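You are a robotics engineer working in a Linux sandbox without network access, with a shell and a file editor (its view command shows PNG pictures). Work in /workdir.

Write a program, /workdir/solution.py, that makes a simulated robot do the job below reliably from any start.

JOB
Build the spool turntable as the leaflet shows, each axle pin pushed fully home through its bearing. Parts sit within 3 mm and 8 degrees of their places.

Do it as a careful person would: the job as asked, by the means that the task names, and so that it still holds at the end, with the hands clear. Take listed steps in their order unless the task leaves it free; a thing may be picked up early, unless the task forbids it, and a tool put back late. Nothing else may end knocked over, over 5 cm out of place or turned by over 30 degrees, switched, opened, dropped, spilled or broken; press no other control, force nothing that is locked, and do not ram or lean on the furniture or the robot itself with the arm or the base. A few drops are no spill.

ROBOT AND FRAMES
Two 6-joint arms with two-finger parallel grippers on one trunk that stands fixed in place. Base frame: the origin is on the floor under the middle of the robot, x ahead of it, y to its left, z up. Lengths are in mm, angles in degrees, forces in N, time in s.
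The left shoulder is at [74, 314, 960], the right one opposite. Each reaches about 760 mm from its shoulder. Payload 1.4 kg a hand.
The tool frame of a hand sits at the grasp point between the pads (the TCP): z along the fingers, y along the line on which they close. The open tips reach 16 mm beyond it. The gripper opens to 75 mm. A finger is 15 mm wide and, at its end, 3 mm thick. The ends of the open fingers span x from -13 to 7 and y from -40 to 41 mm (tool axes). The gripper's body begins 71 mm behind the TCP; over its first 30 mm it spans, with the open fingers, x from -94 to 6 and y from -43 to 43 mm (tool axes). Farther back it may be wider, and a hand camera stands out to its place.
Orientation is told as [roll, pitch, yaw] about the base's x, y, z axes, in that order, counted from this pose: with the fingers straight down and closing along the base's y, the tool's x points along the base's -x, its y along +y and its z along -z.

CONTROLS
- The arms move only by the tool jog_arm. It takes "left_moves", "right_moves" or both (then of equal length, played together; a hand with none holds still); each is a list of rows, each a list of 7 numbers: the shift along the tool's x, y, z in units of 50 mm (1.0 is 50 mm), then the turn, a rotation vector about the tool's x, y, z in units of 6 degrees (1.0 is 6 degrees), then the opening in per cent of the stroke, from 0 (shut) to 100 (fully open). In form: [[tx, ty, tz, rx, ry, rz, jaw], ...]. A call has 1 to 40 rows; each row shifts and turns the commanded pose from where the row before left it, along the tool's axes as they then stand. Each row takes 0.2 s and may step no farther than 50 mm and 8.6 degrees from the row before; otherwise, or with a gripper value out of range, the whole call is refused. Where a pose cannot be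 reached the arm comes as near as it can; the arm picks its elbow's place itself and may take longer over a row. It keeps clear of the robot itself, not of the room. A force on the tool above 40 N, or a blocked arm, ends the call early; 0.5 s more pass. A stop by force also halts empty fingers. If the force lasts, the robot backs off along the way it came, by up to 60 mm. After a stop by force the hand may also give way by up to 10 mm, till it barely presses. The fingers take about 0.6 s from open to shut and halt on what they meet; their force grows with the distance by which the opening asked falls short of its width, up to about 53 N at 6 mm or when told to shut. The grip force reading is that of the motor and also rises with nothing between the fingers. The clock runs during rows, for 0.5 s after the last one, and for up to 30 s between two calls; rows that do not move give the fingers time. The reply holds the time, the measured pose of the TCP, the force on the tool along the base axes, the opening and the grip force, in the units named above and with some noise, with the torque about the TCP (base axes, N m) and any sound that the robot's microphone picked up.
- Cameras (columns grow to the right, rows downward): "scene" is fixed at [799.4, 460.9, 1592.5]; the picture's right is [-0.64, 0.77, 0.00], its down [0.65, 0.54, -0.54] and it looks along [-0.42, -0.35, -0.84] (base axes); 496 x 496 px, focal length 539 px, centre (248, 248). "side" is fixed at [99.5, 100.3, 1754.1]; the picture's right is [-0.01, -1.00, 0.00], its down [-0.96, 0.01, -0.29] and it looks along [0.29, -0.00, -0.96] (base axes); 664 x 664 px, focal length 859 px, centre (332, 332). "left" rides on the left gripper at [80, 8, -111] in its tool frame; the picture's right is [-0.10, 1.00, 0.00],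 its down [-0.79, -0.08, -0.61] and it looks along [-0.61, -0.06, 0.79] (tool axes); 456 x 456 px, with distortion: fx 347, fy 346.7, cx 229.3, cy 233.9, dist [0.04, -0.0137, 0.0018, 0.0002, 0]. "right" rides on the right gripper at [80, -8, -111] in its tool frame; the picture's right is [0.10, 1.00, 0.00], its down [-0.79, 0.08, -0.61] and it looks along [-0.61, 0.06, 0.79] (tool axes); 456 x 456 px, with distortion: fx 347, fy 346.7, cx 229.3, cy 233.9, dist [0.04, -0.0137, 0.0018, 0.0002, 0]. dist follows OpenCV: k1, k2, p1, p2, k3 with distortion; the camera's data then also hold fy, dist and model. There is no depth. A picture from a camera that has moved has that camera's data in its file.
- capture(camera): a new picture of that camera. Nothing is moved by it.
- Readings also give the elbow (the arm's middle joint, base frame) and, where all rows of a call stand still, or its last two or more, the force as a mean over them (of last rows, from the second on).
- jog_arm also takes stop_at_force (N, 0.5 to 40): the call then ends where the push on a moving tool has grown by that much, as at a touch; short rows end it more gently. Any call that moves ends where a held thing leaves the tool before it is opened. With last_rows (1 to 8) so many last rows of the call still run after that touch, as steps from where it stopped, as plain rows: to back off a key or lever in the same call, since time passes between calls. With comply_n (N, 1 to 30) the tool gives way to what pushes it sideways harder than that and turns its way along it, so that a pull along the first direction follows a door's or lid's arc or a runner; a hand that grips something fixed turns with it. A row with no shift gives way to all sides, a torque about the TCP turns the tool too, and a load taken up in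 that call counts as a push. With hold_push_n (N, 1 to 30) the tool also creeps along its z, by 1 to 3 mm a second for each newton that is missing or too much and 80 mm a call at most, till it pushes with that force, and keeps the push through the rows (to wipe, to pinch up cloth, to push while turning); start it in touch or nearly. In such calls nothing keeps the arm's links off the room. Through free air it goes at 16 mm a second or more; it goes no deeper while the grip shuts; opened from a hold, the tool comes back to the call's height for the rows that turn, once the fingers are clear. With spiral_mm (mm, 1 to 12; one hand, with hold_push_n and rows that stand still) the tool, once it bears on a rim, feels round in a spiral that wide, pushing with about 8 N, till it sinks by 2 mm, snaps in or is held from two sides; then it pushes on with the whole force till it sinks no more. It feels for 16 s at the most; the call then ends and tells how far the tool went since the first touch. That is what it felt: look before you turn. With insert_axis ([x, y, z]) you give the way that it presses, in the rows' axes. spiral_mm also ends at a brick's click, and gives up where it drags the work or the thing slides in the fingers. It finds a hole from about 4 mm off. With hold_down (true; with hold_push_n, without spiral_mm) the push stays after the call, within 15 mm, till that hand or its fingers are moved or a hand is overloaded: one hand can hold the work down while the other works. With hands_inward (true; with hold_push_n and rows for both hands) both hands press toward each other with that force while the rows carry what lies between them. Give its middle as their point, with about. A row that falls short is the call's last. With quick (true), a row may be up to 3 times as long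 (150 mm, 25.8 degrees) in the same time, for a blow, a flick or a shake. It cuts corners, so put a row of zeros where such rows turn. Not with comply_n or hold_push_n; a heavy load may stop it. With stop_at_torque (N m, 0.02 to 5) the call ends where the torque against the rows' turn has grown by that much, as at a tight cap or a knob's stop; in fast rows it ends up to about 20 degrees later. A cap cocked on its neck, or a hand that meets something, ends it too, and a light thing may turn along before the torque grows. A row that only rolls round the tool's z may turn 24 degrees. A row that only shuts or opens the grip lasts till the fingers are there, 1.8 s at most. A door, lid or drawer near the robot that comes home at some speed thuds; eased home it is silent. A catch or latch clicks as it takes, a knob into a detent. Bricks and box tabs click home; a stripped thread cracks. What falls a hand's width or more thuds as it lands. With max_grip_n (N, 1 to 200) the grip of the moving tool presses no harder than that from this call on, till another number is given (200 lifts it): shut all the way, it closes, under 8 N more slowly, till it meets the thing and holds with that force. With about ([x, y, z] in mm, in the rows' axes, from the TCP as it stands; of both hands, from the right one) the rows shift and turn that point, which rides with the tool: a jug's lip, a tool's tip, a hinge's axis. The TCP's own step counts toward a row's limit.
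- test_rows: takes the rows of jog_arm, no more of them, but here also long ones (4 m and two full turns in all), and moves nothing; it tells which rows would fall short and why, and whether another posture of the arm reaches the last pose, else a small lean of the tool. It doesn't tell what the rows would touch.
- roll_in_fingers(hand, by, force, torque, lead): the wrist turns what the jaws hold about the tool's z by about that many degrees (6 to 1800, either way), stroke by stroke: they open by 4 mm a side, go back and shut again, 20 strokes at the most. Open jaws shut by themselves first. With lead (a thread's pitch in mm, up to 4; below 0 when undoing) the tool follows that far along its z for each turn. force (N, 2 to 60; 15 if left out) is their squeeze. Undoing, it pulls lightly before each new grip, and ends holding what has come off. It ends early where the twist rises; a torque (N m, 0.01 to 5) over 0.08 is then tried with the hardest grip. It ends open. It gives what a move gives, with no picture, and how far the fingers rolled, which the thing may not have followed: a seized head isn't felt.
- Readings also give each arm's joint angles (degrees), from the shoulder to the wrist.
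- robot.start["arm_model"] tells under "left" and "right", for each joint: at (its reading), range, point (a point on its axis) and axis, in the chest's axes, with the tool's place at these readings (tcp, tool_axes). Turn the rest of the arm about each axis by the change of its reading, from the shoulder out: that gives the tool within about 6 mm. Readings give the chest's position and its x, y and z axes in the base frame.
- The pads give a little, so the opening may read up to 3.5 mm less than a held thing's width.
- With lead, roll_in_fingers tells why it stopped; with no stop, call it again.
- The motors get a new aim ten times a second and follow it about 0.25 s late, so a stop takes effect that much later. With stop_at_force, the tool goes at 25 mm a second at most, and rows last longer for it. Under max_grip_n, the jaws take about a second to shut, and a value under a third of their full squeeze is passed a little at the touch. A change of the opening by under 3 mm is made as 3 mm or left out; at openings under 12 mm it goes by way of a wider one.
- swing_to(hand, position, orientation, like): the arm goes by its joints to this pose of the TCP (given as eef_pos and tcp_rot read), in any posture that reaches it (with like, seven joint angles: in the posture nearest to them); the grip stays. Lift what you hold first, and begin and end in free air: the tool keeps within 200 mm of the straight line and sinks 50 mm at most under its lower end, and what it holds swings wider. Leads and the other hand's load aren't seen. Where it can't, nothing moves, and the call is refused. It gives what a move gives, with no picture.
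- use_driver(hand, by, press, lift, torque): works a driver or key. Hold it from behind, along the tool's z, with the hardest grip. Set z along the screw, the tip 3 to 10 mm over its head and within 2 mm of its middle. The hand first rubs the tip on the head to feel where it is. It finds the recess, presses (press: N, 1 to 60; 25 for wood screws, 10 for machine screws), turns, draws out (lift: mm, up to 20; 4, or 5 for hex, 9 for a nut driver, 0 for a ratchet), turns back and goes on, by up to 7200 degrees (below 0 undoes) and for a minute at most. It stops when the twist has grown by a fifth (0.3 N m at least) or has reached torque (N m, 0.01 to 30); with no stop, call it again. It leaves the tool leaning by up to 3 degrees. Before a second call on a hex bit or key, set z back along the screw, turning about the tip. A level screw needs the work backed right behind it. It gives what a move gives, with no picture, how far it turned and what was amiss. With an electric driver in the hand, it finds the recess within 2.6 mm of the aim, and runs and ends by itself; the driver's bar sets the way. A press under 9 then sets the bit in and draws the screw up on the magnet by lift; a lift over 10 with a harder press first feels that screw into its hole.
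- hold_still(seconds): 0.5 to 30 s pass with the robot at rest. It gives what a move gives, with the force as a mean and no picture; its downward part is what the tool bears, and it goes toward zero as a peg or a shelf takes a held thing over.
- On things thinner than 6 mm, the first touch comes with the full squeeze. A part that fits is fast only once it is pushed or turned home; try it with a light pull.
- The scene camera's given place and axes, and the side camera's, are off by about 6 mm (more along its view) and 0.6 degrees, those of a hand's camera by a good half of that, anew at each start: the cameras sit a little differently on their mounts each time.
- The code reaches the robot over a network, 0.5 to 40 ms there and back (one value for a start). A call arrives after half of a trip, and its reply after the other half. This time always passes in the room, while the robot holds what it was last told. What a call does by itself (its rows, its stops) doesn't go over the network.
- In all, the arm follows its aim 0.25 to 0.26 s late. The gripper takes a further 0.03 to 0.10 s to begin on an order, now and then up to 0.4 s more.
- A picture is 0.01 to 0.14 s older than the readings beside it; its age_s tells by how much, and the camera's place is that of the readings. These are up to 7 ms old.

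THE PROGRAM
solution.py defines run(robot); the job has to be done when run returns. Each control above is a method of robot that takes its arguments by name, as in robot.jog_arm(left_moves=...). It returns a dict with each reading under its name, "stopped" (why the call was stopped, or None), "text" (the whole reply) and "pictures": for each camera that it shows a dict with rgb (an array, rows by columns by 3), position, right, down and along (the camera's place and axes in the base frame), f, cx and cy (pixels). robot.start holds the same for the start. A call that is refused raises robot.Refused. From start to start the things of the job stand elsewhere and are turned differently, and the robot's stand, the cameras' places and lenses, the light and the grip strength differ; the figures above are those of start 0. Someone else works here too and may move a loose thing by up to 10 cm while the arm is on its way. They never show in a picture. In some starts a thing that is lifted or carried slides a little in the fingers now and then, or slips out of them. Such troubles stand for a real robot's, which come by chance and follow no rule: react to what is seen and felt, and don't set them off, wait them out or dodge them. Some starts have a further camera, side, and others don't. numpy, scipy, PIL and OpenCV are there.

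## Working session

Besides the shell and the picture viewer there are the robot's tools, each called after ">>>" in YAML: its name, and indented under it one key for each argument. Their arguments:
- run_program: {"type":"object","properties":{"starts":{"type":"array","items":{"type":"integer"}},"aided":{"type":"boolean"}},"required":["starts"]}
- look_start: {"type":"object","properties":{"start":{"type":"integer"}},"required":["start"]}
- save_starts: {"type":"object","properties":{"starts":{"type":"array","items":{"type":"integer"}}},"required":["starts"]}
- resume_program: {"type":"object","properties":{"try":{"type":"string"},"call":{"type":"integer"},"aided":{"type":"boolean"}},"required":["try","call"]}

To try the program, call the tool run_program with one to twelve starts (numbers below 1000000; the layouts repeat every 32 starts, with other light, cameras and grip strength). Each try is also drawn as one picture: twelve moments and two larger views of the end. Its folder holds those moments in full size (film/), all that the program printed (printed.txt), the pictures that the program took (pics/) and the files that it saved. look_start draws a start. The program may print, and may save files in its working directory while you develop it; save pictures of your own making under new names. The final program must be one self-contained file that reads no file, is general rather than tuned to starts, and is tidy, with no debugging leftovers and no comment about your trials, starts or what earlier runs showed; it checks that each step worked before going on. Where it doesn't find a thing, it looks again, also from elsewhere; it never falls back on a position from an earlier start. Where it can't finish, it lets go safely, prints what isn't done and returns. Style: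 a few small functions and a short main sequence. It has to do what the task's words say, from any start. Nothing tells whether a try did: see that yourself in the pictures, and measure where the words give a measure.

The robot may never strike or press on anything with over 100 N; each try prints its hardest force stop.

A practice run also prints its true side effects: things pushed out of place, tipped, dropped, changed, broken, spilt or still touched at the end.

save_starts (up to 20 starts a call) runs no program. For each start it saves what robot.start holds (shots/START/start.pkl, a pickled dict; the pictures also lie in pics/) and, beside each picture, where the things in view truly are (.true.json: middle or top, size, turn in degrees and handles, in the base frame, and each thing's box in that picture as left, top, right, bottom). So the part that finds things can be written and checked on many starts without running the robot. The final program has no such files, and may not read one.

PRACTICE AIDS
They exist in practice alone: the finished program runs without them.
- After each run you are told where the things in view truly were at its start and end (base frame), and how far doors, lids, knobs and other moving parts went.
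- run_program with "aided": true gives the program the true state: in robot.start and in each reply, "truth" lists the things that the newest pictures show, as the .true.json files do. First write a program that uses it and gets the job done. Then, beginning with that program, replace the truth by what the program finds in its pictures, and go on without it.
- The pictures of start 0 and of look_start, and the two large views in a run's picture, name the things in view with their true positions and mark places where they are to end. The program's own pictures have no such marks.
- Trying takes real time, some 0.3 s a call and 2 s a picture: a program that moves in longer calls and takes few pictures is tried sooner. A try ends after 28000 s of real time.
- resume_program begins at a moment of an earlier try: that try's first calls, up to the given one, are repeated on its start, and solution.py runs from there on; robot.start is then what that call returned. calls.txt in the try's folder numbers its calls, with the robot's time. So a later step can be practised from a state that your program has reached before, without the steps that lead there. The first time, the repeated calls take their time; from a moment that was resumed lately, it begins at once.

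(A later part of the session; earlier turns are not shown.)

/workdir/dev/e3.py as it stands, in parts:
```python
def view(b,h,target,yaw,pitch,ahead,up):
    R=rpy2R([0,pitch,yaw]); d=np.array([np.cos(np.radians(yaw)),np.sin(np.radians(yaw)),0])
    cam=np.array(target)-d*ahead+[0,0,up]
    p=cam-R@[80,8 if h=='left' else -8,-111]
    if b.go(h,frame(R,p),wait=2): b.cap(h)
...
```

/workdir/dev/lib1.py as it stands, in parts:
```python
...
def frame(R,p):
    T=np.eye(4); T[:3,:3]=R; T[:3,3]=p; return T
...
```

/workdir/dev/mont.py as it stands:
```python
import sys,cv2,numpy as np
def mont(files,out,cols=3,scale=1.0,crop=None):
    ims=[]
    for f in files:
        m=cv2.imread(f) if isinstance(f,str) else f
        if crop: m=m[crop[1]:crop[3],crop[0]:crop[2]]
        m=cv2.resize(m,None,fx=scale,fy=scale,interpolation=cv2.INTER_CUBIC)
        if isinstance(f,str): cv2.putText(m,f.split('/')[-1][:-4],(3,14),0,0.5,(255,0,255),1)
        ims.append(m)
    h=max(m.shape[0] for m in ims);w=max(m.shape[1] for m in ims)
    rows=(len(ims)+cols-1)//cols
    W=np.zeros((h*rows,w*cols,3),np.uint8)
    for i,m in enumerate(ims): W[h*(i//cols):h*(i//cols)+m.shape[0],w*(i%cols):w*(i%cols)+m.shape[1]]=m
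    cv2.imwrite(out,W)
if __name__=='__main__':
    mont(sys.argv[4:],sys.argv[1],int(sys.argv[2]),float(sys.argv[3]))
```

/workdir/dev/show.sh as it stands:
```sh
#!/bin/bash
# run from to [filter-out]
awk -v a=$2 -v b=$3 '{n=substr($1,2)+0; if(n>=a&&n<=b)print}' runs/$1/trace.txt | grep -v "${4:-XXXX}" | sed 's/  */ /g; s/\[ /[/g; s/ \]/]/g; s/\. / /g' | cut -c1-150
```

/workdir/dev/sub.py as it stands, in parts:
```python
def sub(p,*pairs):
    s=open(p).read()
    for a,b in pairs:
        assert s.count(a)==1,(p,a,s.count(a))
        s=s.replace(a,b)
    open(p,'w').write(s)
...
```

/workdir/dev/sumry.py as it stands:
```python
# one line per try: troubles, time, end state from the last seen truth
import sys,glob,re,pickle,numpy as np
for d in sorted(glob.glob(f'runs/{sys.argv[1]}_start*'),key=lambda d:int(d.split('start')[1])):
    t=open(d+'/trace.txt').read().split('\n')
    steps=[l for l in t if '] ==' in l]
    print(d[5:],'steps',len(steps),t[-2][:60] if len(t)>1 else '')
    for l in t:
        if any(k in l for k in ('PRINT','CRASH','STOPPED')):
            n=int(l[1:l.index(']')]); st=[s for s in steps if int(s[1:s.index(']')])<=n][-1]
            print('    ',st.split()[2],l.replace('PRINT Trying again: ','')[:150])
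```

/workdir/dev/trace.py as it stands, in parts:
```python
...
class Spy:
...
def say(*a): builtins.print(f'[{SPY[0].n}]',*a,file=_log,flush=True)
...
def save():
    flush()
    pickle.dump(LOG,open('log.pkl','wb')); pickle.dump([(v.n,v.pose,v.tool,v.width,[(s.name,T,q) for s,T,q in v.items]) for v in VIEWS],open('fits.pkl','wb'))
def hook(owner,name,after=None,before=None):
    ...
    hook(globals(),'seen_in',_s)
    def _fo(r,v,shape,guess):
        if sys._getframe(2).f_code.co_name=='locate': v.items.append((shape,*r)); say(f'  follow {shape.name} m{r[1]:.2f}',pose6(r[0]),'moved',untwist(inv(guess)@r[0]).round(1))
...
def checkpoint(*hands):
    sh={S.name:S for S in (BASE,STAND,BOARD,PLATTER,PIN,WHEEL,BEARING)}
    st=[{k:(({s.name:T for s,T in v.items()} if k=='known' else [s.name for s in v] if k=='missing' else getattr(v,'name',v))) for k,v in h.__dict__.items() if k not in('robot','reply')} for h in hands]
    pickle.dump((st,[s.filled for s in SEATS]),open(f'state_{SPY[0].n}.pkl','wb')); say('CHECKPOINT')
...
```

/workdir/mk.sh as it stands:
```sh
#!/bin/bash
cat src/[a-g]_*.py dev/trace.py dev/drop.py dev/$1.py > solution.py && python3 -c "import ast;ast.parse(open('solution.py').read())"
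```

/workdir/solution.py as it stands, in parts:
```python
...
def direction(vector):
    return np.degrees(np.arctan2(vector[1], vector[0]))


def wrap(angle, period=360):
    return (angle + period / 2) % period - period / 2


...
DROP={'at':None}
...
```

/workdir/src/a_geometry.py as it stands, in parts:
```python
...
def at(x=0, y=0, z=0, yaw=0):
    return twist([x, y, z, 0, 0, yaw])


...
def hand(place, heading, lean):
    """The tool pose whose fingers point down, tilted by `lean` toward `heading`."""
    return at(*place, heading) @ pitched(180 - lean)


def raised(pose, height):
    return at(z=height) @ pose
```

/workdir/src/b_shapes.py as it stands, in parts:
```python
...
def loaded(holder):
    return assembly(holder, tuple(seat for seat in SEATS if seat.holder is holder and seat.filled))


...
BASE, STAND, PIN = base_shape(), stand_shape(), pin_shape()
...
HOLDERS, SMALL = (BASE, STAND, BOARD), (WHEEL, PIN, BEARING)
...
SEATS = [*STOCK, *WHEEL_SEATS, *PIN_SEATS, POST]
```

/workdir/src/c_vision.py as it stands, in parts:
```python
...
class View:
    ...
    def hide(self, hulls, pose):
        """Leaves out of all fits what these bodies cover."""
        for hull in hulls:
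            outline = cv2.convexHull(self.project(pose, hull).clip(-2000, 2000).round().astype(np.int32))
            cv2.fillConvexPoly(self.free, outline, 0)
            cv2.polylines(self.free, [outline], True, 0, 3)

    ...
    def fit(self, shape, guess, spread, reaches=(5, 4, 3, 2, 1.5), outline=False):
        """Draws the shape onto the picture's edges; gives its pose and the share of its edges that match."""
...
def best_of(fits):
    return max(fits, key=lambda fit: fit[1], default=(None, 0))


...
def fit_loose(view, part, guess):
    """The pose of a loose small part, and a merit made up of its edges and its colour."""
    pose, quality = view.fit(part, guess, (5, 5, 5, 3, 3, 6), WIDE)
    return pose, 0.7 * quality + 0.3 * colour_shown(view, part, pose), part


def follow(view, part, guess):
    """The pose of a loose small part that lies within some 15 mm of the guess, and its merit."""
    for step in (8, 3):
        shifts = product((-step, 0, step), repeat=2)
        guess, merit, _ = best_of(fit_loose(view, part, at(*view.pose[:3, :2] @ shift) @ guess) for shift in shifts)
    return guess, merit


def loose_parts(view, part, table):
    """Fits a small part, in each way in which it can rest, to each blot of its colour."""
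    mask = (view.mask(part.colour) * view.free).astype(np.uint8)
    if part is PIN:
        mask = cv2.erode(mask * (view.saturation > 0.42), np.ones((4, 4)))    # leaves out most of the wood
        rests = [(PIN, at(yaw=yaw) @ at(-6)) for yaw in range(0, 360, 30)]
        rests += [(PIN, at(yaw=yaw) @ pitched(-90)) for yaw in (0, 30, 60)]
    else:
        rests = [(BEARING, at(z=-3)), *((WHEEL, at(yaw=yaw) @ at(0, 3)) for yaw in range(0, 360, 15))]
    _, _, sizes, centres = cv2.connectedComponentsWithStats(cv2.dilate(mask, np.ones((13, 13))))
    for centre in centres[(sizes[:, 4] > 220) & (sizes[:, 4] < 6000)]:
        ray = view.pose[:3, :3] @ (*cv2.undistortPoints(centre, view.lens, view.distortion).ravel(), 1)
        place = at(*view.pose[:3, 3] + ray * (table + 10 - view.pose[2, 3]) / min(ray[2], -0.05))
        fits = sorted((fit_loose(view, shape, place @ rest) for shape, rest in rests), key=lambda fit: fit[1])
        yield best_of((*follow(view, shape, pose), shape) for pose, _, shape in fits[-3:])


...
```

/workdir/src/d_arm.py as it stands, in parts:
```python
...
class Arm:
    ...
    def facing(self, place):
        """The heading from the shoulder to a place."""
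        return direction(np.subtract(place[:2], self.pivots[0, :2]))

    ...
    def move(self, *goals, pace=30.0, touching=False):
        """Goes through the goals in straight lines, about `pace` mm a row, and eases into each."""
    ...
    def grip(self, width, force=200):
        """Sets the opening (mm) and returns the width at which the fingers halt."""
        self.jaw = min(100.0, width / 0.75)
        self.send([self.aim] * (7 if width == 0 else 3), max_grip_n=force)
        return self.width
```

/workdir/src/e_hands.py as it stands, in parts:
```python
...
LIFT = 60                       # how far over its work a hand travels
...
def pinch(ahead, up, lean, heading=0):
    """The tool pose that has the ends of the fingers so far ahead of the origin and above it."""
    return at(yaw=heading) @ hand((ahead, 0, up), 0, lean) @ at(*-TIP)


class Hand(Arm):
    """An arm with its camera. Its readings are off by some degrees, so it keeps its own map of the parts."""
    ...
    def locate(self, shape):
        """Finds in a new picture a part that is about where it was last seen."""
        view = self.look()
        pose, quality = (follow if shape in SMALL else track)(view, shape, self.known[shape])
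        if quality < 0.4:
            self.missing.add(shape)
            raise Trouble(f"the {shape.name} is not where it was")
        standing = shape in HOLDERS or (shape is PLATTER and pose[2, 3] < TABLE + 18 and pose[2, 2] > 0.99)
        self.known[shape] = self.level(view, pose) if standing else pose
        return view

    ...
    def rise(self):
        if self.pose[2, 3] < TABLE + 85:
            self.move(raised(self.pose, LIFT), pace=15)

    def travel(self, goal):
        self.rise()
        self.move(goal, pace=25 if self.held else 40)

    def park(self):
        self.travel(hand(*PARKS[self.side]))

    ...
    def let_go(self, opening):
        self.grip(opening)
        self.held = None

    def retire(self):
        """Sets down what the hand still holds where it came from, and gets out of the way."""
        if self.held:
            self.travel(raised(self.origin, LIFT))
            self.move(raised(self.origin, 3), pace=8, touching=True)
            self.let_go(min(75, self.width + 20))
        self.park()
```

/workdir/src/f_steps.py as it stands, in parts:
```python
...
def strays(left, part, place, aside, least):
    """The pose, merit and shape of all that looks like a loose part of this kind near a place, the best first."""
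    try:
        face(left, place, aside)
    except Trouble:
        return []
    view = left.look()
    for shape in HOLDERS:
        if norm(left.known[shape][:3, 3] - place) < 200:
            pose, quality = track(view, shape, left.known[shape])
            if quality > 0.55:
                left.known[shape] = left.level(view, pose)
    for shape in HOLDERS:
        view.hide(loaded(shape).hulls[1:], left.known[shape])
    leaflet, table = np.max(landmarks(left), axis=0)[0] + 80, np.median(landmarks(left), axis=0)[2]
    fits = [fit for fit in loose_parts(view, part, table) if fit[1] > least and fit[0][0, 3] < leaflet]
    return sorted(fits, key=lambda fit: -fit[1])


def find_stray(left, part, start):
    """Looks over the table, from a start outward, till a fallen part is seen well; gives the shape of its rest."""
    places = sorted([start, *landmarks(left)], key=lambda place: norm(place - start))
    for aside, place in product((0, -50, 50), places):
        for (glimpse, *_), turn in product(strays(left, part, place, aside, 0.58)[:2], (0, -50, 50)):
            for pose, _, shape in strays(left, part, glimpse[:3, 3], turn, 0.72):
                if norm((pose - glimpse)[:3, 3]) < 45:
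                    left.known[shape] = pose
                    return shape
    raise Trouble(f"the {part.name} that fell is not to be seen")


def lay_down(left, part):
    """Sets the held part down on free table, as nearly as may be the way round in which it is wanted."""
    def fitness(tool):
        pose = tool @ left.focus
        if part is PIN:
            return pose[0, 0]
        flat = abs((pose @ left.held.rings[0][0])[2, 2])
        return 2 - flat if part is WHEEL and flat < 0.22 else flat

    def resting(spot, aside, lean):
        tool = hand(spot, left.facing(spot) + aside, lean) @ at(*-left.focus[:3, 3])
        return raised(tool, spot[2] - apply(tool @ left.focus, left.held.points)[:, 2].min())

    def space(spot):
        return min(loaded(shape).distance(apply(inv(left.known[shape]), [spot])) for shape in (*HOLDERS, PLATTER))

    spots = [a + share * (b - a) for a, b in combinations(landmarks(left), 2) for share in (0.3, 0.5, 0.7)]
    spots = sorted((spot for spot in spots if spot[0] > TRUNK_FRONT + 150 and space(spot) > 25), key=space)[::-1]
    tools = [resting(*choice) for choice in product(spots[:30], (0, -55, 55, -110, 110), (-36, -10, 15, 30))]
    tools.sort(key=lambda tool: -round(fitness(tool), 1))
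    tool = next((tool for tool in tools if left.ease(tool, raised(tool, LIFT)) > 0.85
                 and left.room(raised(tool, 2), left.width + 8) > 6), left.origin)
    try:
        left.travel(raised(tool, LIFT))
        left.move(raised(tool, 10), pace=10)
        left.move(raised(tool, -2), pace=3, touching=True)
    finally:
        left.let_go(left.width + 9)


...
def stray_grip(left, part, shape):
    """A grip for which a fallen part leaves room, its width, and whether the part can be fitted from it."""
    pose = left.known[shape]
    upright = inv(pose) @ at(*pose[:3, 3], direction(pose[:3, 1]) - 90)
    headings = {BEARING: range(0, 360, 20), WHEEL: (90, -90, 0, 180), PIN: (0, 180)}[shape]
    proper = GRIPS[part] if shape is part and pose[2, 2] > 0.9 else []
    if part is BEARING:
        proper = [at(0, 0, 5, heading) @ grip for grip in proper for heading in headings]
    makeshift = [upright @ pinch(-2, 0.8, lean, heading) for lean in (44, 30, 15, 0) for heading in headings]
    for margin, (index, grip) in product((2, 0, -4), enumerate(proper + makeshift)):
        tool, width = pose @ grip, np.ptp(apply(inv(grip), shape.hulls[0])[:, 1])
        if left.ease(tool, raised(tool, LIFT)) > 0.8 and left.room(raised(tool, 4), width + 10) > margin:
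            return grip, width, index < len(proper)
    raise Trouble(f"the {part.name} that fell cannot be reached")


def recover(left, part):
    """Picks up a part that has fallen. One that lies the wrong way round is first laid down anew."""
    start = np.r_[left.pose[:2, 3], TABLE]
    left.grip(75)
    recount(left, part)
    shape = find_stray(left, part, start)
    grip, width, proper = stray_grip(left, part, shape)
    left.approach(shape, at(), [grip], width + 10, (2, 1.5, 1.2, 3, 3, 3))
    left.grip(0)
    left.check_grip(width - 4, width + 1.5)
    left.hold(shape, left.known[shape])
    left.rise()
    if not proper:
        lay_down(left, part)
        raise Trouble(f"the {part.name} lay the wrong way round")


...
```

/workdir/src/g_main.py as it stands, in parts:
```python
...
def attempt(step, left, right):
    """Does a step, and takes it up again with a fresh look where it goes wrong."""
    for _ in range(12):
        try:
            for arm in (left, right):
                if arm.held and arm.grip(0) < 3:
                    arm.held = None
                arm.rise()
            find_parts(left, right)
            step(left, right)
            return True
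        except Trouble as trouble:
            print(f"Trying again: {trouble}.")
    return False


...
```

View /tmp/m.png

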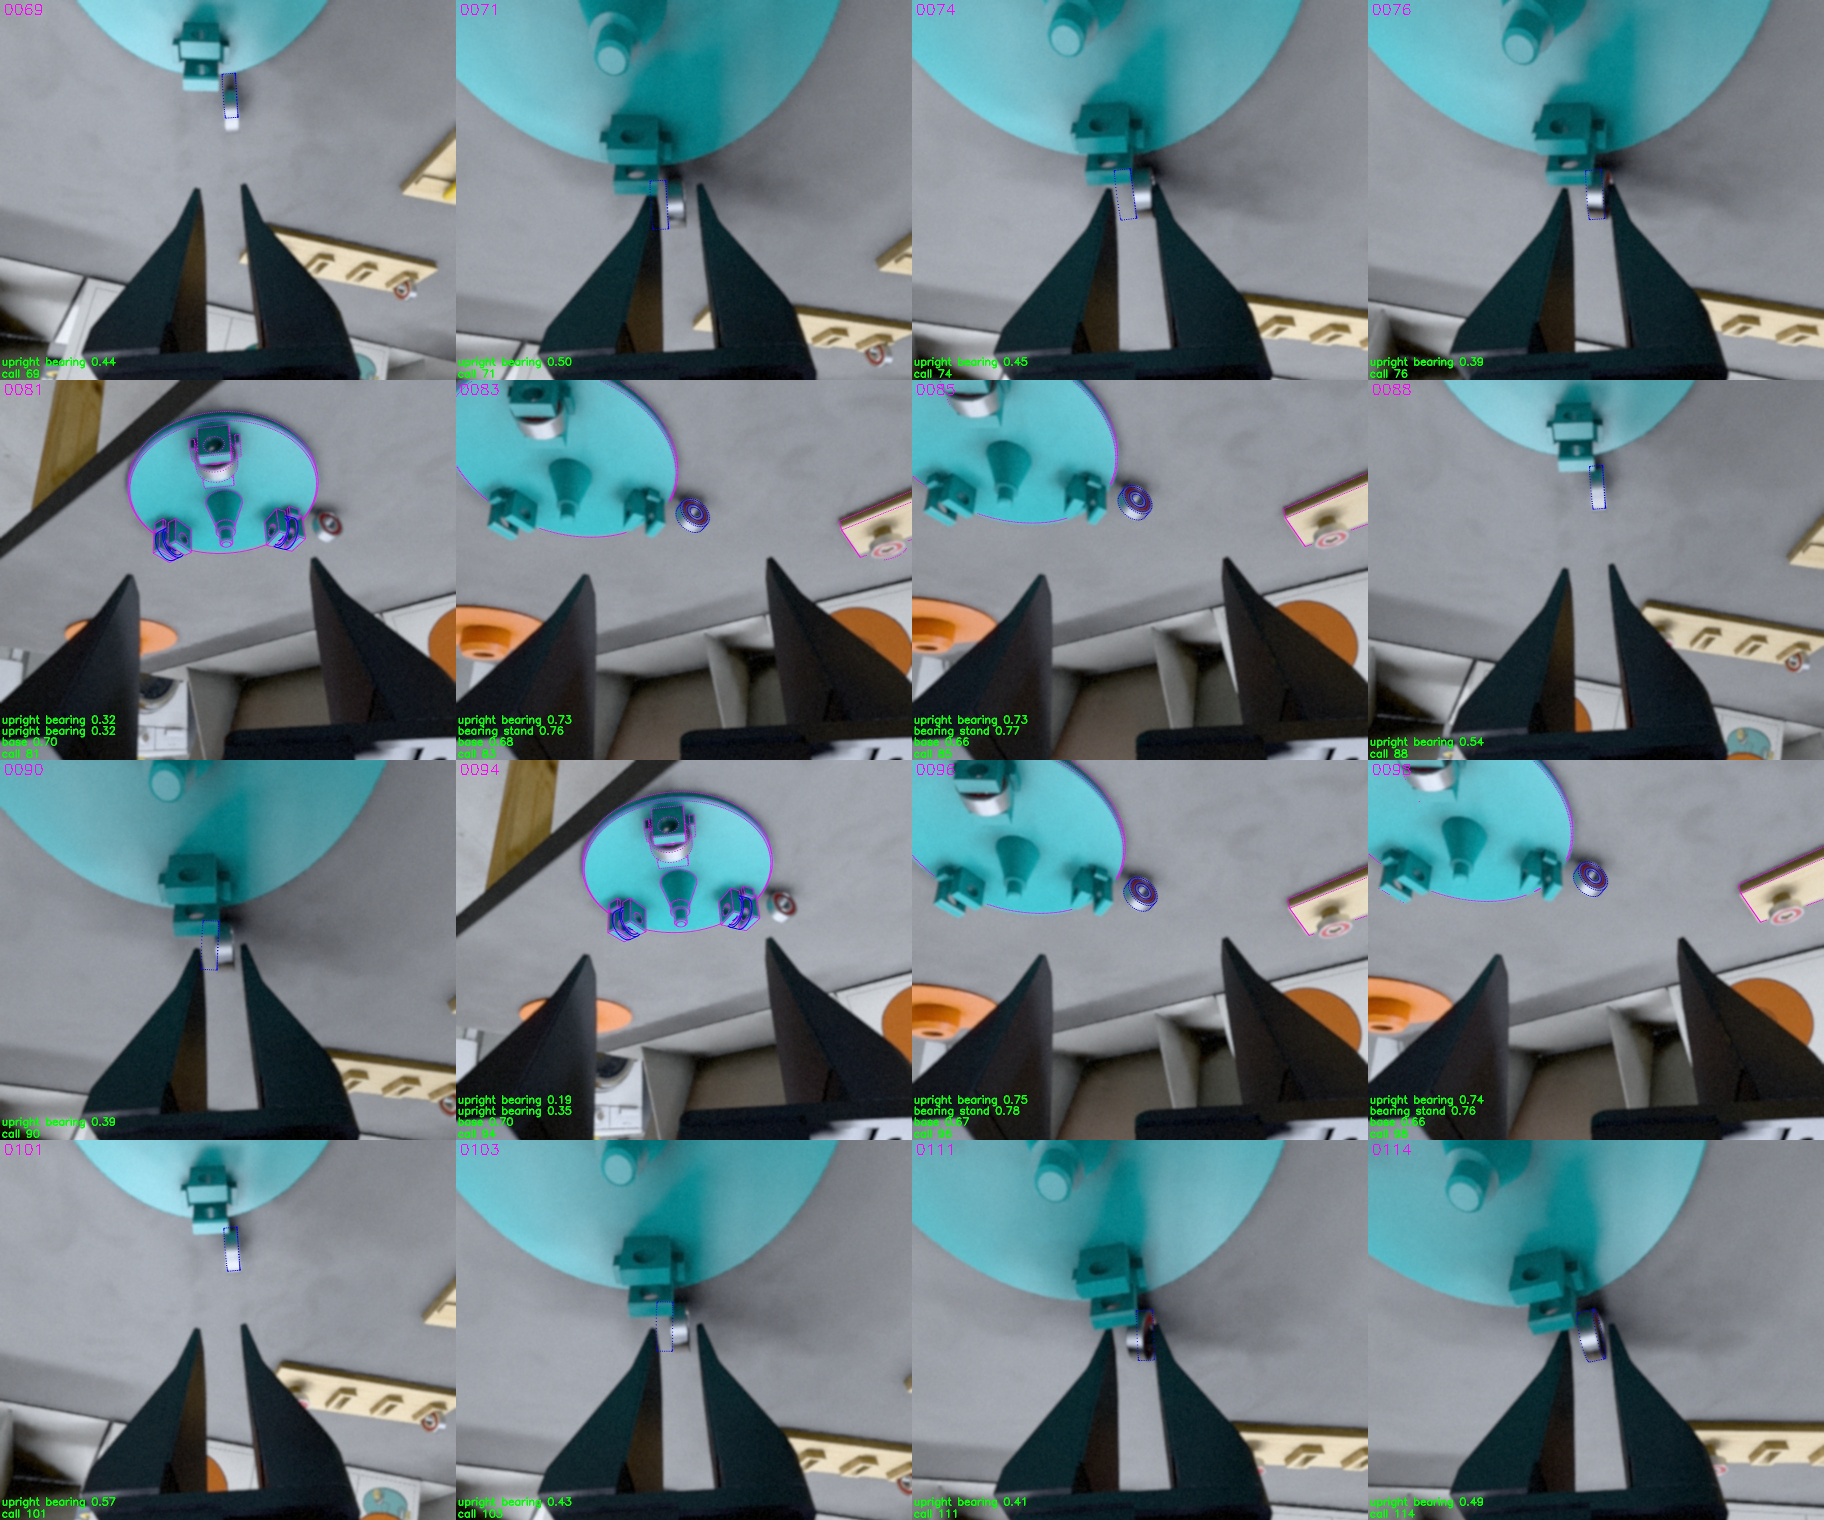

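```bash
cd /workdir && cp -r src src_v4 && python3 - <<'E'
exec(open('dev/sub.py').read())
sub('src/c_vision.py',
('''def follow(view, part, guess):
    """The pose of a loose small part that lies within some 15 mm of the guess, and its merit."""
    for step in (8, 3):
        shifts = product((-step, 0, step), repeat=2)
        guess, merit, _ = best_of(fit_loose(view, part, at(*view.pose[:3, :2] @ shift) @ guess) for shift in shifts)
    return guess, merit
''','''def follow(view, part, guess, inertia=0.015):
    """The pose of a loose small part within some 15 mm of the guess, and its merit. Each mm aside costs `inertia`."""
    pose = guess
    for step in (8, 3):
        starts = [frame(guess[:3, :3], pose[:3, 3] + view.pose[:3, :2] @ shift)
                  for shift in product((-step, 0, step), repeat=2)]
        pose, merit, _ = max((fit_loose(view, part, start) for start in starts),
                             key=lambda fit: fit[1] - inertia * norm((fit[0] - guess)[:3, 3] @ view.pose[:3, :2]))
    return pose, merit
'''),
('yield best_of((*follow(view, shape, pose), shape)','yield best_of((*follow(view, shape, pose, 0), shape)'))
sub('src/e_hands.py',
('''        if quality < 0.4:
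''','''        if quality < (0.3 if shape in SMALL else 0.4):
'''),
('''    def retire(self):
        """Sets down what the hand still holds where it came from, and gets out of the way."""
        if self.held:
            self.travel(raised(self.origin, LIFT))
            self.move(raised(self.origin, 3), pace=8, touching=True)
            self.let_go(min(75, self.width + 20))
        self.park()
''','''    def collect(self):
        """Feels whether the held part is still there, and rises from the work."""
        if self.held and self.grip(0) < 3:
            self.held = None
        self.rise()

    def retire(self):
        """Sets down what the hand still holds where it came from, and gets out of the way."""
        with suppress(Trouble):
            self.collect()
            if self.held:
                self.travel(raised(self.origin, LIFT))
                self.move(raised(self.origin, 3), pace=8, touching=True)
        with suppress(Trouble):
            if self.held:
                self.let_go(self.width + 20)
            self.park()
'''))
sub('src/g_main.py',
('''            for arm in (left, right):
                if arm.held and arm.grip(0) < 3:
                    arm.held = None
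                arm.rise()
''','''            left.collect()
            right.collect()
'''))
sub('src/f_steps.py',
('''    for shape in HOLDERS:
        view.hide(loaded(shape).hulls[1:], left.known[shape])
''','''    view.hide(STAND.hulls[1:], left.known[STAND])
    for seat in SEATS:
        view.hide(seat.part.hulls if seat.filled else [], left.known[seat.holder] @ seat.pose)
'''),
('''            for pose, _, shape in strays(left, part, glimpse[:3, 3], turn, 0.72):
                if norm((pose - glimpse)[:3, 3]) < 45:
''','''            for pose, merit, shape in strays(left, part, glimpse[:3, 3], turn, 0.62):
                if norm((pose - glimpse)[:3, 3]) < (45 if merit > 0.7 else 12):
'''),
('makeshift = [upright @ pinch(-2, 0.8, lean, heading)','makeshift = [upright @ pinch(lean / 15 - 2, 0.8, lean, heading)'),
('[grip], width + 10, (2, 1.5, 1.2, 3, 3, 3))','[grip], width + 10, (1.5, 1.5, 1.2, 3, 3, 4))'),
('''    try:
        left.travel(raised(tool, LIFT))
''','''    try:
        left.travel(hand(raised(tool, LIFT + 20)[:3, 3], left.facing(tool[:3, 3]), 20))
        left.move(raised(tool, LIFT))
'''))
E
grep -n "follow" dev/trace.py
```

```text
80:        if sys._getframe(2).f_code.co_name=='locate': v.items.append((shape,*r)); say(f'  follow {shape.name} m{r[1]:.2f}',pose6(r[0]),'moved',untwist(inv(guess)@r[0]).round(1))
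81:    hook(globals(),'follow',_fo)
```

```bash
cd /workdir && python3 - <<'E'
exec(open('dev/sub.py').read())
sub('src/f_steps.py',
('''        left.travel(hand(raised(tool, LIFT + 20)[:3, 3], left.facing(tool[:3, 3]), 20))
        left.move(raised(tool, LIFT))
''','''        left.travel(raised(tool, LIFT))
'''))
sub('src/e_hands.py',
('''        self.rise()
        self.move(goal, pace=25 if self.held else 40)
''','''        """Goes over the parts to a goal; a wide turn of the wrist is taken by way of its middle."""
        self.rise()
        turns = [wrap(direction(end[:3, 1]) - 90 - self.facing(end[:3, 3])) for end in (self.pose, goal)]
        middle = (self.pose + goal)[:3, 3] / 2
        between = [hand(middle, self.facing(middle), 15)] if np.ptp(turns) > 165 else []
        self.move(*between, goal, pace=25 if self.held else 40)
'''))
sub('dev/trace.py',('def _fo(r,v,shape,guess):','def _fo(r,v,shape,guess,*a):'))
s=open('dev/trace.py').read()
s+='''
HUNTS=[]
def _fs(l,part,start):
    if len(HUNTS)>=2: raise RuntimeError('dev: hunts used up')
_find=find_stray
def find_stray(*a):
    _fs(*a)
    try: return _find(*a)
    except Trouble as e:
        if 'not to be seen' in str(e): HUNTS.append(1)
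        raise
'''
open('dev/trace.py','w').write(s)
E
cat > dev/m5.py <<'E'
# full pipeline with injected drops of the platter (first carry) and of the base (a carry with wheels in it)
_run=run
hook(globals(),'attempt',None,lambda step,l,r: (checkpoint(l,r),say('==',step.__name__,round(l.reply['clock']))))
COUNT={}
def _tp(r,l,rt):
    k=COUNT['p']=COUNT.get('p',-1)+1
    if k==0: COUNT['armed']=1
hook(globals(),'take_platter',_tp)
def _wb(r,l):
    if COUNT.pop('armed',0): DROP['at']=RNG.uniform(.1,1)
hook(globals(),'watch_base',_wb)
def run(robot):
    global RNG
    robot=Spy(robot); RNG=np.random.default_rng(int(abs(robot.start['left_wrist_force'][0]*10+robot.start['left_eef_pos'][0]*10)))
    try:
        _run(robot)
        robot.capture(camera='scene'); say('END',LOG[-2][1]['clock'])
    except Exception:
        import traceback; say('CRASH',traceback.format_exc()); raise
    finally: save()
E
./mk.sh m5 && wc solution.py
```

```text
 1431  8317 69215 solution.py
```

>>> run_program:
  starts: [3411,3414,3415,3419,3421,3422]
  aided: true

```text
start 3411: the program ran to its end; ended at 492 s after 219 calls; force stops 0; side effects: none; picture: runs/025_start3411/film.png
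truly, at the start (base frame, mm): teal turntable base middle [344.0, 65.0, 748.0], turned 122.0 degrees; skate bearing middle [532.0, 249.0, 750.0], turned -166.0 degrees; yellow axle pin middle [303.0, 315.0, 745.0], turned -93.0 degrees; skate bearing middle [517.0, 206.0, 750.0], turned -166.0 degrees; yellow axle pin middle [301.0, 269.0, 745.0], turned -93.0 degrees; skate bearing middle [501.0, 163.0, 750.0], turned -167.0 degrees; yellow axle pin middle [298.0, 223.0, 745.0], turned -93.0 degrees; skate bearing middle [486.0, 121.0, 751.0], turned -110.0 degrees; orange spool platter middle [370.0, -216.0, 746.0], turned 168.0 degrees; pin board middle [300.0, 269.0, 736.0], turned -93.0 degrees; bearing stand middle [509.0, 185.0, 741.0], turned -110.0 degrees; turntable leaflet middle [679.0, 285.0, 863.0], turned -90.0 degrees
truly, at the end (base frame, mm): teal turntable base middle [414.0, -3.0, 748.0], turned 172.0 degrees; skate bearing middle [457.0, 14.0, 747.0], turned -68.0 degrees; yellow axle pin middle [303.0, 315.0, 745.0], turned -93.0 degrees; skate bearing middle [407.0, -48.0, 747.0], turned 171.0 degrees; yellow axle pin middle [301.0, 269.0, 745.0], turned -93.0 degrees; skate bearing middle [377.0, 26.0, 747.0], turned -128.0 degrees; yellow axle pin middle [297.0, 223.0, 745.0], turned -92.0 degrees; skate bearing middle [486.0, 122.0, 751.0], turned -110.0 degrees; orange spool platter middle [370.0, -216.0, 746.0], turned 168.0 degrees; pin board middle [300.0, 269.0, 736.0], turned -93.0 degrees; bearing stand middle [509.0, 186.0, 741.0], turned -110.0 degrees; red scrap tray middle [460.0, 620.0, 741.0], turned -90.0 degrees; turntable leaflet middle [679.0, 285.0, 863.0], turned -90.0 degrees

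start 3414: the program ran to its end; ended at 791 s after 365 calls; force stops 0; side effects: none; picture: runs/025_start3414/film.png
truly, at the start (base frame, mm): teal turntable base middle [493.0, -44.0, 748.0], turned -33.0 degrees; skate bearing middle [617.0, 287.0, 750.0], turned -141.0 degrees; yellow axle pin middle [474.0, 185.0, 745.0], turned -94.0 degrees; skate bearing middle [621.0, 241.0, 750.0], turned -141.0 degrees; yellow axle pin middle [471.0, 140.0, 745.0], turned -94.0 degrees; skate bearing middle [625.0, 195.0, 750.0], turned -142.0 degrees; yellow axle pin middle [468.0, 94.0, 745.0], turned -94.0 degrees; skate bearing middle [629.0, 151.0, 751.0], turned -85.0 degrees; orange spool platter middle [528.0, -281.0, 746.0], turned -23.0 degrees; knurled collar middle [450.0, 700.0, 736.0], turned -90.0 degrees; blue silicone sock middle [520.0, 650.0, 744.0], turned -90.0 degrees; red scrap tray middle [560.0, 520.0, 741.0], turned -90.0 degrees; orange cooling duct middle [610.0, 660.0, 748.0], turned -90.0 degrees; pin board middle [470.0, 140.0, 736.0], turned -94.0 degrees
truly, at the end (base frame, mm): teal turntable base middle [407.0, -41.0, 748.0], turned 44.0 degrees; skate bearing middle [452.0, -30.0, 746.0], turned -77.0 degrees; yellow axle pin middle [459.0, -29.0, 747.0], turned 105.0 degrees; skate bearing middle [375.0, -8.0, 746.0], turned -136.0 degrees; yellow axle pin middle [370.0, -3.0, 746.0], turned -137.0 degrees; skate bearing middle [395.0, -86.0, 746.0], turned 164.0 degrees; yellow axle pin middle [393.0, -93.0, 746.0], turned -17.0 degrees; skate bearing middle [407.0, -41.0, 761.0], turned -116.0 degrees; orange spool platter middle [407.0, -41.0, 774.0], turned 13.0 degrees; pin board middle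 [470.0, 140.0, 736.0], turned -94.0 degrees; red scrap tray middle [560.0, 520.0, 741.0], turned -90.0 degrees; blue silicone sock middle [520.0, 650.0, 744.0], turned -90.0 degrees; bearing stand middle [621.0, 220.0, 741.0], turned -86.0 degrees

start 3415: the program ran to its end; ended at 523 s after 242 calls; force stops 0; side effects: none; picture: runs/025_start3415/film.png
truly, at the start (base frame, mm): teal turntable base middle [401.0, 114.0, 748.0], turned 158.0 degrees; skate bearing middle [438.0, 407.0, 750.0], turned -124.0 degrees; yellow axle pin middle [327.0, 367.0, 745.0], turned -109.0 degrees; skate bearing middle [455.0, 365.0, 750.0], turned -124.0 degrees; yellow axle pin middle [312.0, 324.0, 745.0], turned -109.0 degrees; skate bearing middle [472.0, 322.0, 750.0], turned -125.0 degrees; yellow axle pin middle [297.0, 280.0, 745.0], turned -109.0 degrees; skate bearing middle [489.0, 281.0, 751.0], turned -68.0 degrees; orange spool platter middle [392.0, -134.0, 746.0], turned -65.0 degrees; pin board middle [311.0, 324.0, 736.0], turned -109.0 degrees; bearing stand middle [463.0, 344.0, 741.0], turned -68.0 degrees; turntable leaflet middle [679.0, 335.0, 863.0], turned -90.0 degrees; red scrap tray middle [460.0, 670.0, 741.0], turned -90.0 degrees
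truly, at the end (base frame, mm): teal turntable base middle [400.0, 97.0, 748.0], turned 177.0 degrees; skate bearing middle [397.0, 51.0, 747.0], turned -3.0 degrees; yellow axle pin middle [327.0, 367.0, 745.0], turned -109.0 degrees; skate bearing middle [441.0, 119.0, 747.0], turned -63.0 degrees; yellow axle pin middle [312.0, 324.0, 745.0], turned -109.0 degrees; skate bearing middle [361.0, 123.0, 746.0], turned 57.0 degrees; yellow axle pin middle [295.0, 281.0, 745.0], turned -109.0 degrees; skate bearing middle [489.0, 281.0, 751.0], turned -68.0 degrees; orange spool platter middle [392.0, -134.0, 746.0], turned -65.0 degrees; pin board middle [311.0, 324.0, 736.0], turned -109.0 degrees; bearing stand middle [463.0, 344.0, 741.0], turned -68.0 degrees; red scrap tray middle [460.0, 670.0, 741.0], turned -90.0 degrees; turntable leaflet middle [679.0, 335.0, 863.0], turned -90.0 degrees

start 3419: the program ran to its end; ended at 724 s after 338 calls; force stops 0; side effects: none; picture: runs/025_start3419/film.png
truly, at the start (base frame, mm): teal turntable base middle [447.0, -74.0, 748.0], turned -106.0 degrees; skate bearing middle [590.0, 264.0, 750.0], turned -150.0 degrees; yellow axle pin middle [453.0, 210.0, 745.0], turned -76.0 degrees; skate bearing middle [586.0, 218.0, 750.0], turned -151.0 degrees; yellow axle pin middle [464.0, 165.0, 745.0], turned -76.0 degrees; skate bearing middle [582.0, 172.0, 750.0], turned -152.0 degrees; yellow axle pin middle [475.0, 121.0, 745.0], turned -76.0 degrees; skate bearing middle [578.0, 129.0, 751.0], turned -95.0 degrees; orange spool platter middle [541.0, -279.0, 746.0], turned 70.0 degrees; pin board middle [464.0, 165.0, 736.0], turned -76.0 degrees; knurled collar middle [450.0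, 700.0, 736.0], turned -90.0 degrees; red scrap tray middle [560.0, 520.0, 741.0], turned -90.0 degrees; blue silicone sock middle [520.0, 650.0, 744.0], turned -90.0 degrees
truly, at the end (base frame, mm): teal turntable base middle [404.0, -12.0, 748.0], turned 169.0 degrees; skate bearing middle [396.0, -57.0, 746.0], turned -11.0 degrees; yellow axle pin middle [394.0, -64.0, 746.0], turned -11.0 degrees; skate bearing middle [370.0, 18.0, 746.0], turned 49.0 degrees; yellow axle pin middle [364.0, 23.0, 747.0], turned -129.0 degrees; skate bearing middle [448.0, 3.0, 746.0], turned -71.0 degrees; yellow axle pin middle [454.0, 5.0, 746.0], turned 109.0 degrees; skate bearing middle [404.0, -12.0, 761.0], turned -119.0 degrees; orange spool platter middle [404.0, -12.0, 774.0], turned 107.0 degrees; pin board middle [464.0, 165.0, 736.0], turned -76.0 degrees; red scrap tray middle [560.0, 520.0, 741.0], turned -90.0 degrees; bearing stand middle [583.0, 197.0, 741.0], turned -95.0 degrees; blue silicone sock middle [520.0, 650.0, 744.0], turned -90.0 degrees; knurled collar middle [450.0, 700.0, 736.0], turned -90.0 degrees

start 3421: the program ran to its end; ended at 743 s after 352 calls; force stops 0; side effects: none; picture: runs/025_start3421/film.png
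truly, at the start (base frame, mm): teal turntable base middle [503.0, 59.0, 748.0], turned -11.0 degrees; skate bearing middle [509.0, 369.0, 750.0], turned -130.0 degrees; yellow axle pin middle [420.0, 279.0, 745.0], turned -112.0 degrees; skate bearing middle [521.0, 325.0, 750.0], turned -131.0 degrees; yellow axle pin middle [403.0, 237.0, 745.0], turned -112.0 degrees; skate bearing middle [534.0, 281.0, 750.0], turned -131.0 degrees; yellow axle pin middle [386.0, 194.0, 745.0], turned -112.0 degrees; skate bearing middle [546.0, 238.0, 751.0], turned -74.0 degrees; orange spool platter middle [422.0, -161.0, 746.0], turned -30.0 degrees; pin board middle [402.0, 237.0, 736.0], turned -112.0 degrees; bearing stand middle [527.0, 304.0, 741.0], turned -74.0 degrees; turntable leaflet middle [729.0, 285.0, 863.0], turned -90.0 degrees
truly, at the end (base frame, mm): teal turntable base middle [437.0, 43.0, 748.0], turned 176.0 degrees; skate bearing middle [433.0, -2.0, 746.0], turned 176.0 degrees; yellow axle pin middle [433.0, -10.0, 746.0], turned -2.0 degrees; skate bearing middle [398.0, 69.0, 746.0], turned -124.0 degrees; yellow axle pin middle [393.0, 73.0, 747.0], turned -124.0 degrees; skate bearing middle [478.0, 63.0, 746.0], turned 116.0 degrees; yellow axle pin middle [484.0, 66.0, 746.0], turned 115.0 degrees; skate bearing middle [437.0, 43.0, 761.0], turned -103.0 degrees; orange spool platter middle [437.0, 43.0, 774.0], turned -6.0 degrees; pin board middle [402.0, 237.0, 736.0], turned -112.0 degrees; bearing stand middle [527.0, 304.0, 741.0], turned -75.0 degrees; red scrap tray middle [510.0, 620.0, 741.0], turned -90.0 degrees

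start 3422: the program ran to its end; ended at 813 s after 393 calls; force stops 0; side effects: none; picture: runs/025_start3422/film.png
truly, at the start (base frame, mm): teal turntable base middle [497.0, 52.0, 748.0], turned 167.0 degrees; skate bearing middle [494.0, 354.0, 750.0], turned -129.0 degrees; yellow axle pin middle [364.0, 241.0, 745.0], turned -101.0 degrees; skate bearing middle [508.0, 310.0, 750.0], turned -129.0 degrees; yellow axle pin middle [355.0, 195.0, 745.0], turned -101.0 degrees; skate bearing middle [522.0, 266.0, 750.0], turned -130.0 degrees; yellow axle pin middle [347.0, 150.0, 745.0], turned -101.0 degrees; skate bearing middle [535.0, 224.0, 751.0], turned -73.0 degrees; orange spool platter middle [515.0, -203.0, 746.0], turned 105.0 degrees; pin board middle [355.0, 196.0, 736.0], turned -101.0 degrees; bearing stand middle [515.0, 289.0, 741.0], turned -73.0 degrees; turntable leaflet middle [729.0, 285.0, 863.0], turned -90.0 degrees; red scrap tray middle [510.0, 620.0, 741.0], turned -90.0 degrees
truly, at the end (base frame, mm): teal turntable base middle [437.0, 35.0, 748.0], turned 56.0 degrees; skate bearing middle [399.0, 61.0, 746.0], turned 56.0 degrees; yellow axle pin middle [434.0, -18.0, 746.0], turned -4.0 degrees; skate bearing middle [434.0, -11.0, 746.0], turned 174.0 degrees; yellow axle pin middle [393.0, 64.0, 746.0], turned -122.0 degrees; skate bearing middle [478.0, 55.0, 746.0], turned 117.0 degrees; yellow axle pin middle [485.0, 58.0, 746.0], turned 115.0 degrees; skate bearing middle [437.0, 35.0, 761.0], turned -99.0 degrees; orange spool platter middle [437.0, 35.0, 774.0], turned 131.0 degrees; pin board middle [355.0, 196.0, 736.0], turned -101.0 degrees; bearing stand middle [513.0, 289.0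, 741.0], turned -74.0 degrees; red scrap tray middle [510.0, 620.0, 741.0], turned -90.0 degrees
```

```bash
cd /workdir && python3 dev/sumry.py 025; grep -h INJECT runs/025_*/trace.txt
```

```text
025_start3411 steps 2 [219] END 491.5
     fit_pins [111] the base is not where it was.
     fit_pins [120] the base is not where it was.
     fit_pins [129] the base is not where it was.
     fit_pins [138] the base is not where it was.
     fit_pins [147] the base is not where it was.
     fit_pins [156] the base is not where it was.
     fit_pins [165] the base is not where it was.
     fit_pins [174] the base is not where it was.
     fit_pins [183] the base is not where it was.
     fit_pins [192] the base is not where it was.
     fit_pins [201] the base is not where it was.
     fit_pins [210] the base is not where it was.
     fit_pins [210] PRINT Not done: the axle pins, the flat bearing, the platter
025_start3414 steps 4 [365] END 790.6
     fit_platter [331] injected drop.
025_start3415 steps 2 [242] END 523.2
     fit_wheels [105] the upright bearing did not go into its fork.
     fit_pins [134] the base is not where it was.
     fit_pins [143] the base is not where it was.
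     fit_pins [152] the base is not where it was.
     fit_pins [161] the base is not where it was.
     fit_pins [170] the base is not where it was.
     fit_pins [179] the base is not where it was.
     fit_pins [188] the base is not where it was.
     fit_pins [197] the base is not where it was.
     fit_pins [206] the base is not where it was.
     fit_pins [215] the base is not where it was.
     fit_pins [224] the base is not where it was.
     fit_pins [233] the base is not where it was.
     fit_pins [233] PRINT Not done: the axle pins, the flat bearing, the platter
025_start3419 steps 4 [338] END 724.2
     fit_platter [306] injected drop.
025_start3421 steps 4 [352] END 743.3
     fit_platter [313] injected drop.
025_start3422 steps 4 [393] END 813.4
     fit_wheels [41] the upright bearing did not go into its fork.
     fit_platter [342] injected drop.
[331] INJECTED DROP of platter at [ 522. -280.  864.]
[306] INJECTED DROP of platter at [ 533. -278.  859.]
[313] INJECTED DROP of platter at [428. -72. 831.]
[342] INJECTED DROP of platter at [ 512. -200.  881.]
```

```bash
cd /workdir && ./dev/show.sh 025_start3411 90 130 "nudge"; echo; ./dev/show.sh 025_start3415 118 145 "nudge"; ls runs/025_start3411/ov | tr '\n' ' '; ls runs/025_start3415/ov | tr '\n' ' '
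```

```text
[91] held upright bearing q0.67/0.67 [-0.7 0 -18.5 -0 15 -0.] w 6.4
[91] track base q0.65 [414.4 -6.9 732.1 0 -0 138.1] moved [-0.1 0.5 -0.2 0 -0 -0.1]
[91] miss [-1.3 0.3 0.1 0 0.1 -0.2]
[91] steered [-1.3 0.3 0.1 0 0.1 -0.2] lean 15 j3 71
[93] held upright bearing q0.68/0.68 [-0.9 0 -18.6 -0 15 -0.] w 6.4
[93] track base q0.65 [414.5 -7.2 731.9 -0.1 -0 137.9] moved [-0.2 0.2 -0.1 -0.1 -0 -0.2]
[93] miss [0.4 0.4 0.3 0.1 -0.3 0.1]
[93] letgo upright bearing [-1.5, 1.0, 0.0]
[94] grip left 22 -> 22.4 0.0
[96] track base q0.68 [414.6 -6.5 732.6 0 0.2 137.9] moved [0.4 -0.7 0.6 0 0.2 0.]
[96] seen_in upright bearing 0.3 q0.88
[96] CHECKPOINT
[96] == fit_pins 199
[96] = fetch ['left', 'pin']
[97] grip left 32 -> 32.4 0.1
[99] track pin board q0.76 [300.2 268 728.3 -2 0.5 -97.1] moved [-2 -2.8 -0.9 -2 0.5 -0.1]
[101] track pin board q0.72 [302.6 266.2 727.9 -0.1 -0 -97.2] moved [0.8 -0.6 -0.3 -0.1 -0 -0.1]
[105] track pin board q0.68 [302.6 266 728.1 -0.1 0 -97.1] moved [0.2 -0.1 0.1 -0.1 0 0.]
[105] steered [-0.4 0.3 0.2 -0 -0.1 0.3] lean 5 j3 127
[106] grip left 0 -> 13.1 59.7
[109] held pin q0.63/0.64 [5.5 0 -13.5 -0 -4.8 0.] w 13.0
[109] track base q0.56 [409.3 -13.8 732.9 0.2 1.4 138.3] moved [-1.3 9 0.3 0.2 1.4 0.4]
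[111] held pin q0.74/0.74 [5.4 0 -13.4 0 -4.6 0.] w 13.0
[111] track base q0.31 [409 -14.6 730.4 0.5 0 137.8] moved [-2.4 1.1 -0.1 0.5 0 -0.5]
[111] PRINT Trying again: the base is not where it was.
[112] grip left 0 -> 13.0 60.0
[116] held pin q0.86/0.86 [5.2 -0 -13.4 0 -6 -0.] w 13.0
[116] discover base [398.7 -0.6 725 1.4 -0.5 17.8]
[118] held pin q0.65/0.68 [5.5 0 -13.7 0 -4.4 0.] w 13.0
[118] track base q0.56 [407.1 -15.5 732.4 1.7 0.6 137.9] moved [-11.5 -0.2 1.5 1.7 0.6 0.1]
[120] held pin q0.75/0.75 [5.4 0 -13.3 -0 -5.2 0.] w 13.0
[120] track base q0.35 [409.7 -13.3 730.9 -0.1 0.2 137.9] moved [-1.4 -0.7 -0.5 -0.1 0.2 -0.]
[120] PRINT Trying again: the base is not where it was.
[121] grip left 0 -> 13.0 60.0
[125] held pin q0.84/0.84 [5.2 -0 -13.5 0 -5.8 -0.] w 13.0
[125] discover base [401.9 -0.5 725.3 1.2 -1.1 17.7]
[127] held pin q0.66/0.71 [5.5 0 -13.6 0 -4.4 0.] w 13.0
[127] track base q0.50 [408.6 -16.5 730.4 0.9 1.3 137.6] moved [-13.1 -0.3 0.1 0.9 1.3 -0.1]
[129] held pin q0.73/0.73 [5.4 0 -13.2 -0 -5.2 0.] w 13.0
[129] track base q0.35 [409 -13.1 730.4 0.2 -0.4 137.4] moved [-0.1 -1.4 2.5 0.2 -0.4 -0.2]
[129] PRINT Trying again: the base is not where it was.
[130] grip left 0 -> 13.0 60.3

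[119] track base q0.79 [396.8 86.5 736.1 0 -0 29.5] moved [0.4 0.4 0.4 0 -0 0.]
[119] seen_in upright bearing 0.4 q0.88
[119] CHECKPOINT
[119] == fit_pins 248
[119] = fetch ['left', 'pin']
[120] grip left 32 -> 32.2 0.1
[122] track pin board q0.82 [307.2 327.9 730.8 -2.3 3 -107.6] moved [-18.1 6.6 15.1 -2.3 3 -0.9]
[124] track pin board q0.81 [309.5 323.5 728.5 0.1 0.3 -107.6] moved [-0.3 0.5 0.1 0.1 0.3 -0.1]
[128] track pin board q0.77 [309 323.7 728.1 -0.2 -0.2 -107.6] moved [-0.2 -0.4 -0.1 -0.2 -0.2 0.1]
[128] steered [0.4 0.4 0.4 0.3 -0.1 -0.2] lean 10 j3 128
[129] grip left 0 -> 13.1 53.2
[132] held pin q0.72/0.72 [4.4 -0 -13 0 -9.8 -0.] w 13.1
[132] track base q0.66 [400.2 89.1 732.2 -2.7 0 29.3] moved [4.3 0.6 -3.9 -2.7 0 -0.2]
[134] held pin q0.81/0.81 [4.5 -0 -12.9 0 -10.2 -0.] w 13.1
[134] track base q0.37 [398.5 92.3 729.2 0.7 -0.2 28.7] moved [-0 -0.8 0.7 0.7 -0.3 -0.7]
[134] PRINT Trying again: the base is not where it was.
[135] grip left 0 -> 13.1 53.1
[139] held pin q0.92/0.92 [4.3 -0 -12.9 0 -11 -0.] w 13.0
[139] discover base [404.8 100.8 731.4 0.3 0 29.5]
[141] held pin q0.79/0.79 [4.5 -0 -13.1 0 -9.7 -0.] w 13.0
[141] track base q0.54 [399.5 91.5 727.4 -0.2 -0.1 29.9] moved [-9.2 -4.2 -4.8 -0.2 -0.1 0.5]
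[143] held pin q0.84/0.84 [4.5 -0 -12.9 0 -10.2 -0.] w 13.0
[143] track base q0.32 [397.7 92.4 729.5 0.7 -0 29.2] moved [-1 1.3 2.6 0.7 -0.1 -0.8]
[143] PRINT Trying again: the base is not where it was.
[144] grip left 0 -> 13.0 52.9
0003.jpg 0005.jpg 0007.jpg 0010.jpg 0012.jpg 0014.jpg 0016.jpg 0020.jpg 0022.jpg 0025.jpg 0030.jpg 0034.jpg 0036.jpg 0041.jpg 0045.jpg 0047.jpg 0050.jpg 0052.jpg 0055.jpg 0058.jpg 0060.jpg 0062.jpg 0066.jpg 0068.jpg 0070.jpg 0072.jpg 0075.jpg 0078.jpg 0080.jpg 0082.jpg 0086.jpg 0088.jpg 0091.jpg 0093.jpg 0096.jpg 0099.jpg 0101.jpg 0105.jpg 0109.jpg 0111.jpg 0116.jpg 0118.jpg 0120.jpg 0125.jpg 0127.jpg 0129.jpg 0134.jpg 0136.jpg 0138.jpg 0143.jpg 0145.jpg 0147.jpg 0152.jpg 0154.jpg 0156.jpg 0161.jpg 0163.jpg 0165.jpg 0170.jpg 0172.jpg 0174.jpg 0179.jpg 0181.jpg 0183.jpg 0188.jpg 0190.jpg 0192.jpg 0197.jpg 0199.jpg 0201.jpg 0206.jpg 0208.jpg 0210.jpg 0003.jpg 0005.jpg 0008.jpg 0010.jpg 0012.jpg 0014.jpg 0018.jpg 0020.jpg 0023.jpg 0028.jpg 0032.jpg 0034.jpg 0037.jpg 0041.jpg 0043.jpg 0047.jpg 0049.jpg 0052.jpg 0055.jpg 0057.jpg 0062.jpg 0066.jpg 0068.jpg 0071.jpg 0073.jpg 0075.jpg 0077.jpg 0080.jpg 0083.jpg 0085.jpg 0090.jpg 0094.jpg 0096.jpg 0101.jpg 0103.jpg 0105.jpg 0109.jpg 0111.jpg 0114.jpg 0116.jpg 0119.jpg 0122.jpg 0124.jpg 0128.jpg 0132.jpg 0134.jpg 0139.jpg 0141.jpg 0143.jpg 0148.jpg 0150.jpg 0152.jpg 0157.jpg 0159.jpg 0161.jpg 0166.jpg 0168.jpg 0170.jpg 0175.jpg 0177.jpg 0179.jpg 0184.jpg 0186.jpg 0188.jpg 0193.jpg 0195.jpg 0197.jpg 0202.jpg 0204.jpg 0206.jpg 0211.jpg 0213.jpg 0215.jpg 0220.jpg 0222.jpg 0224.jpg 0229.jpg 0231.jpg 0233.jpg 
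```

```bash
cd /workdir && python3 dev/mont.py /tmp/m.png 3 0.6 $(for n in 0105 0109 0111; do echo runs/025_start3411/ov/$n.jpg; done) $(for n in 0128 0132 0134; do echo runs/025_start3415/ov/$n.jpg; done)
```

```text
(no output)
```

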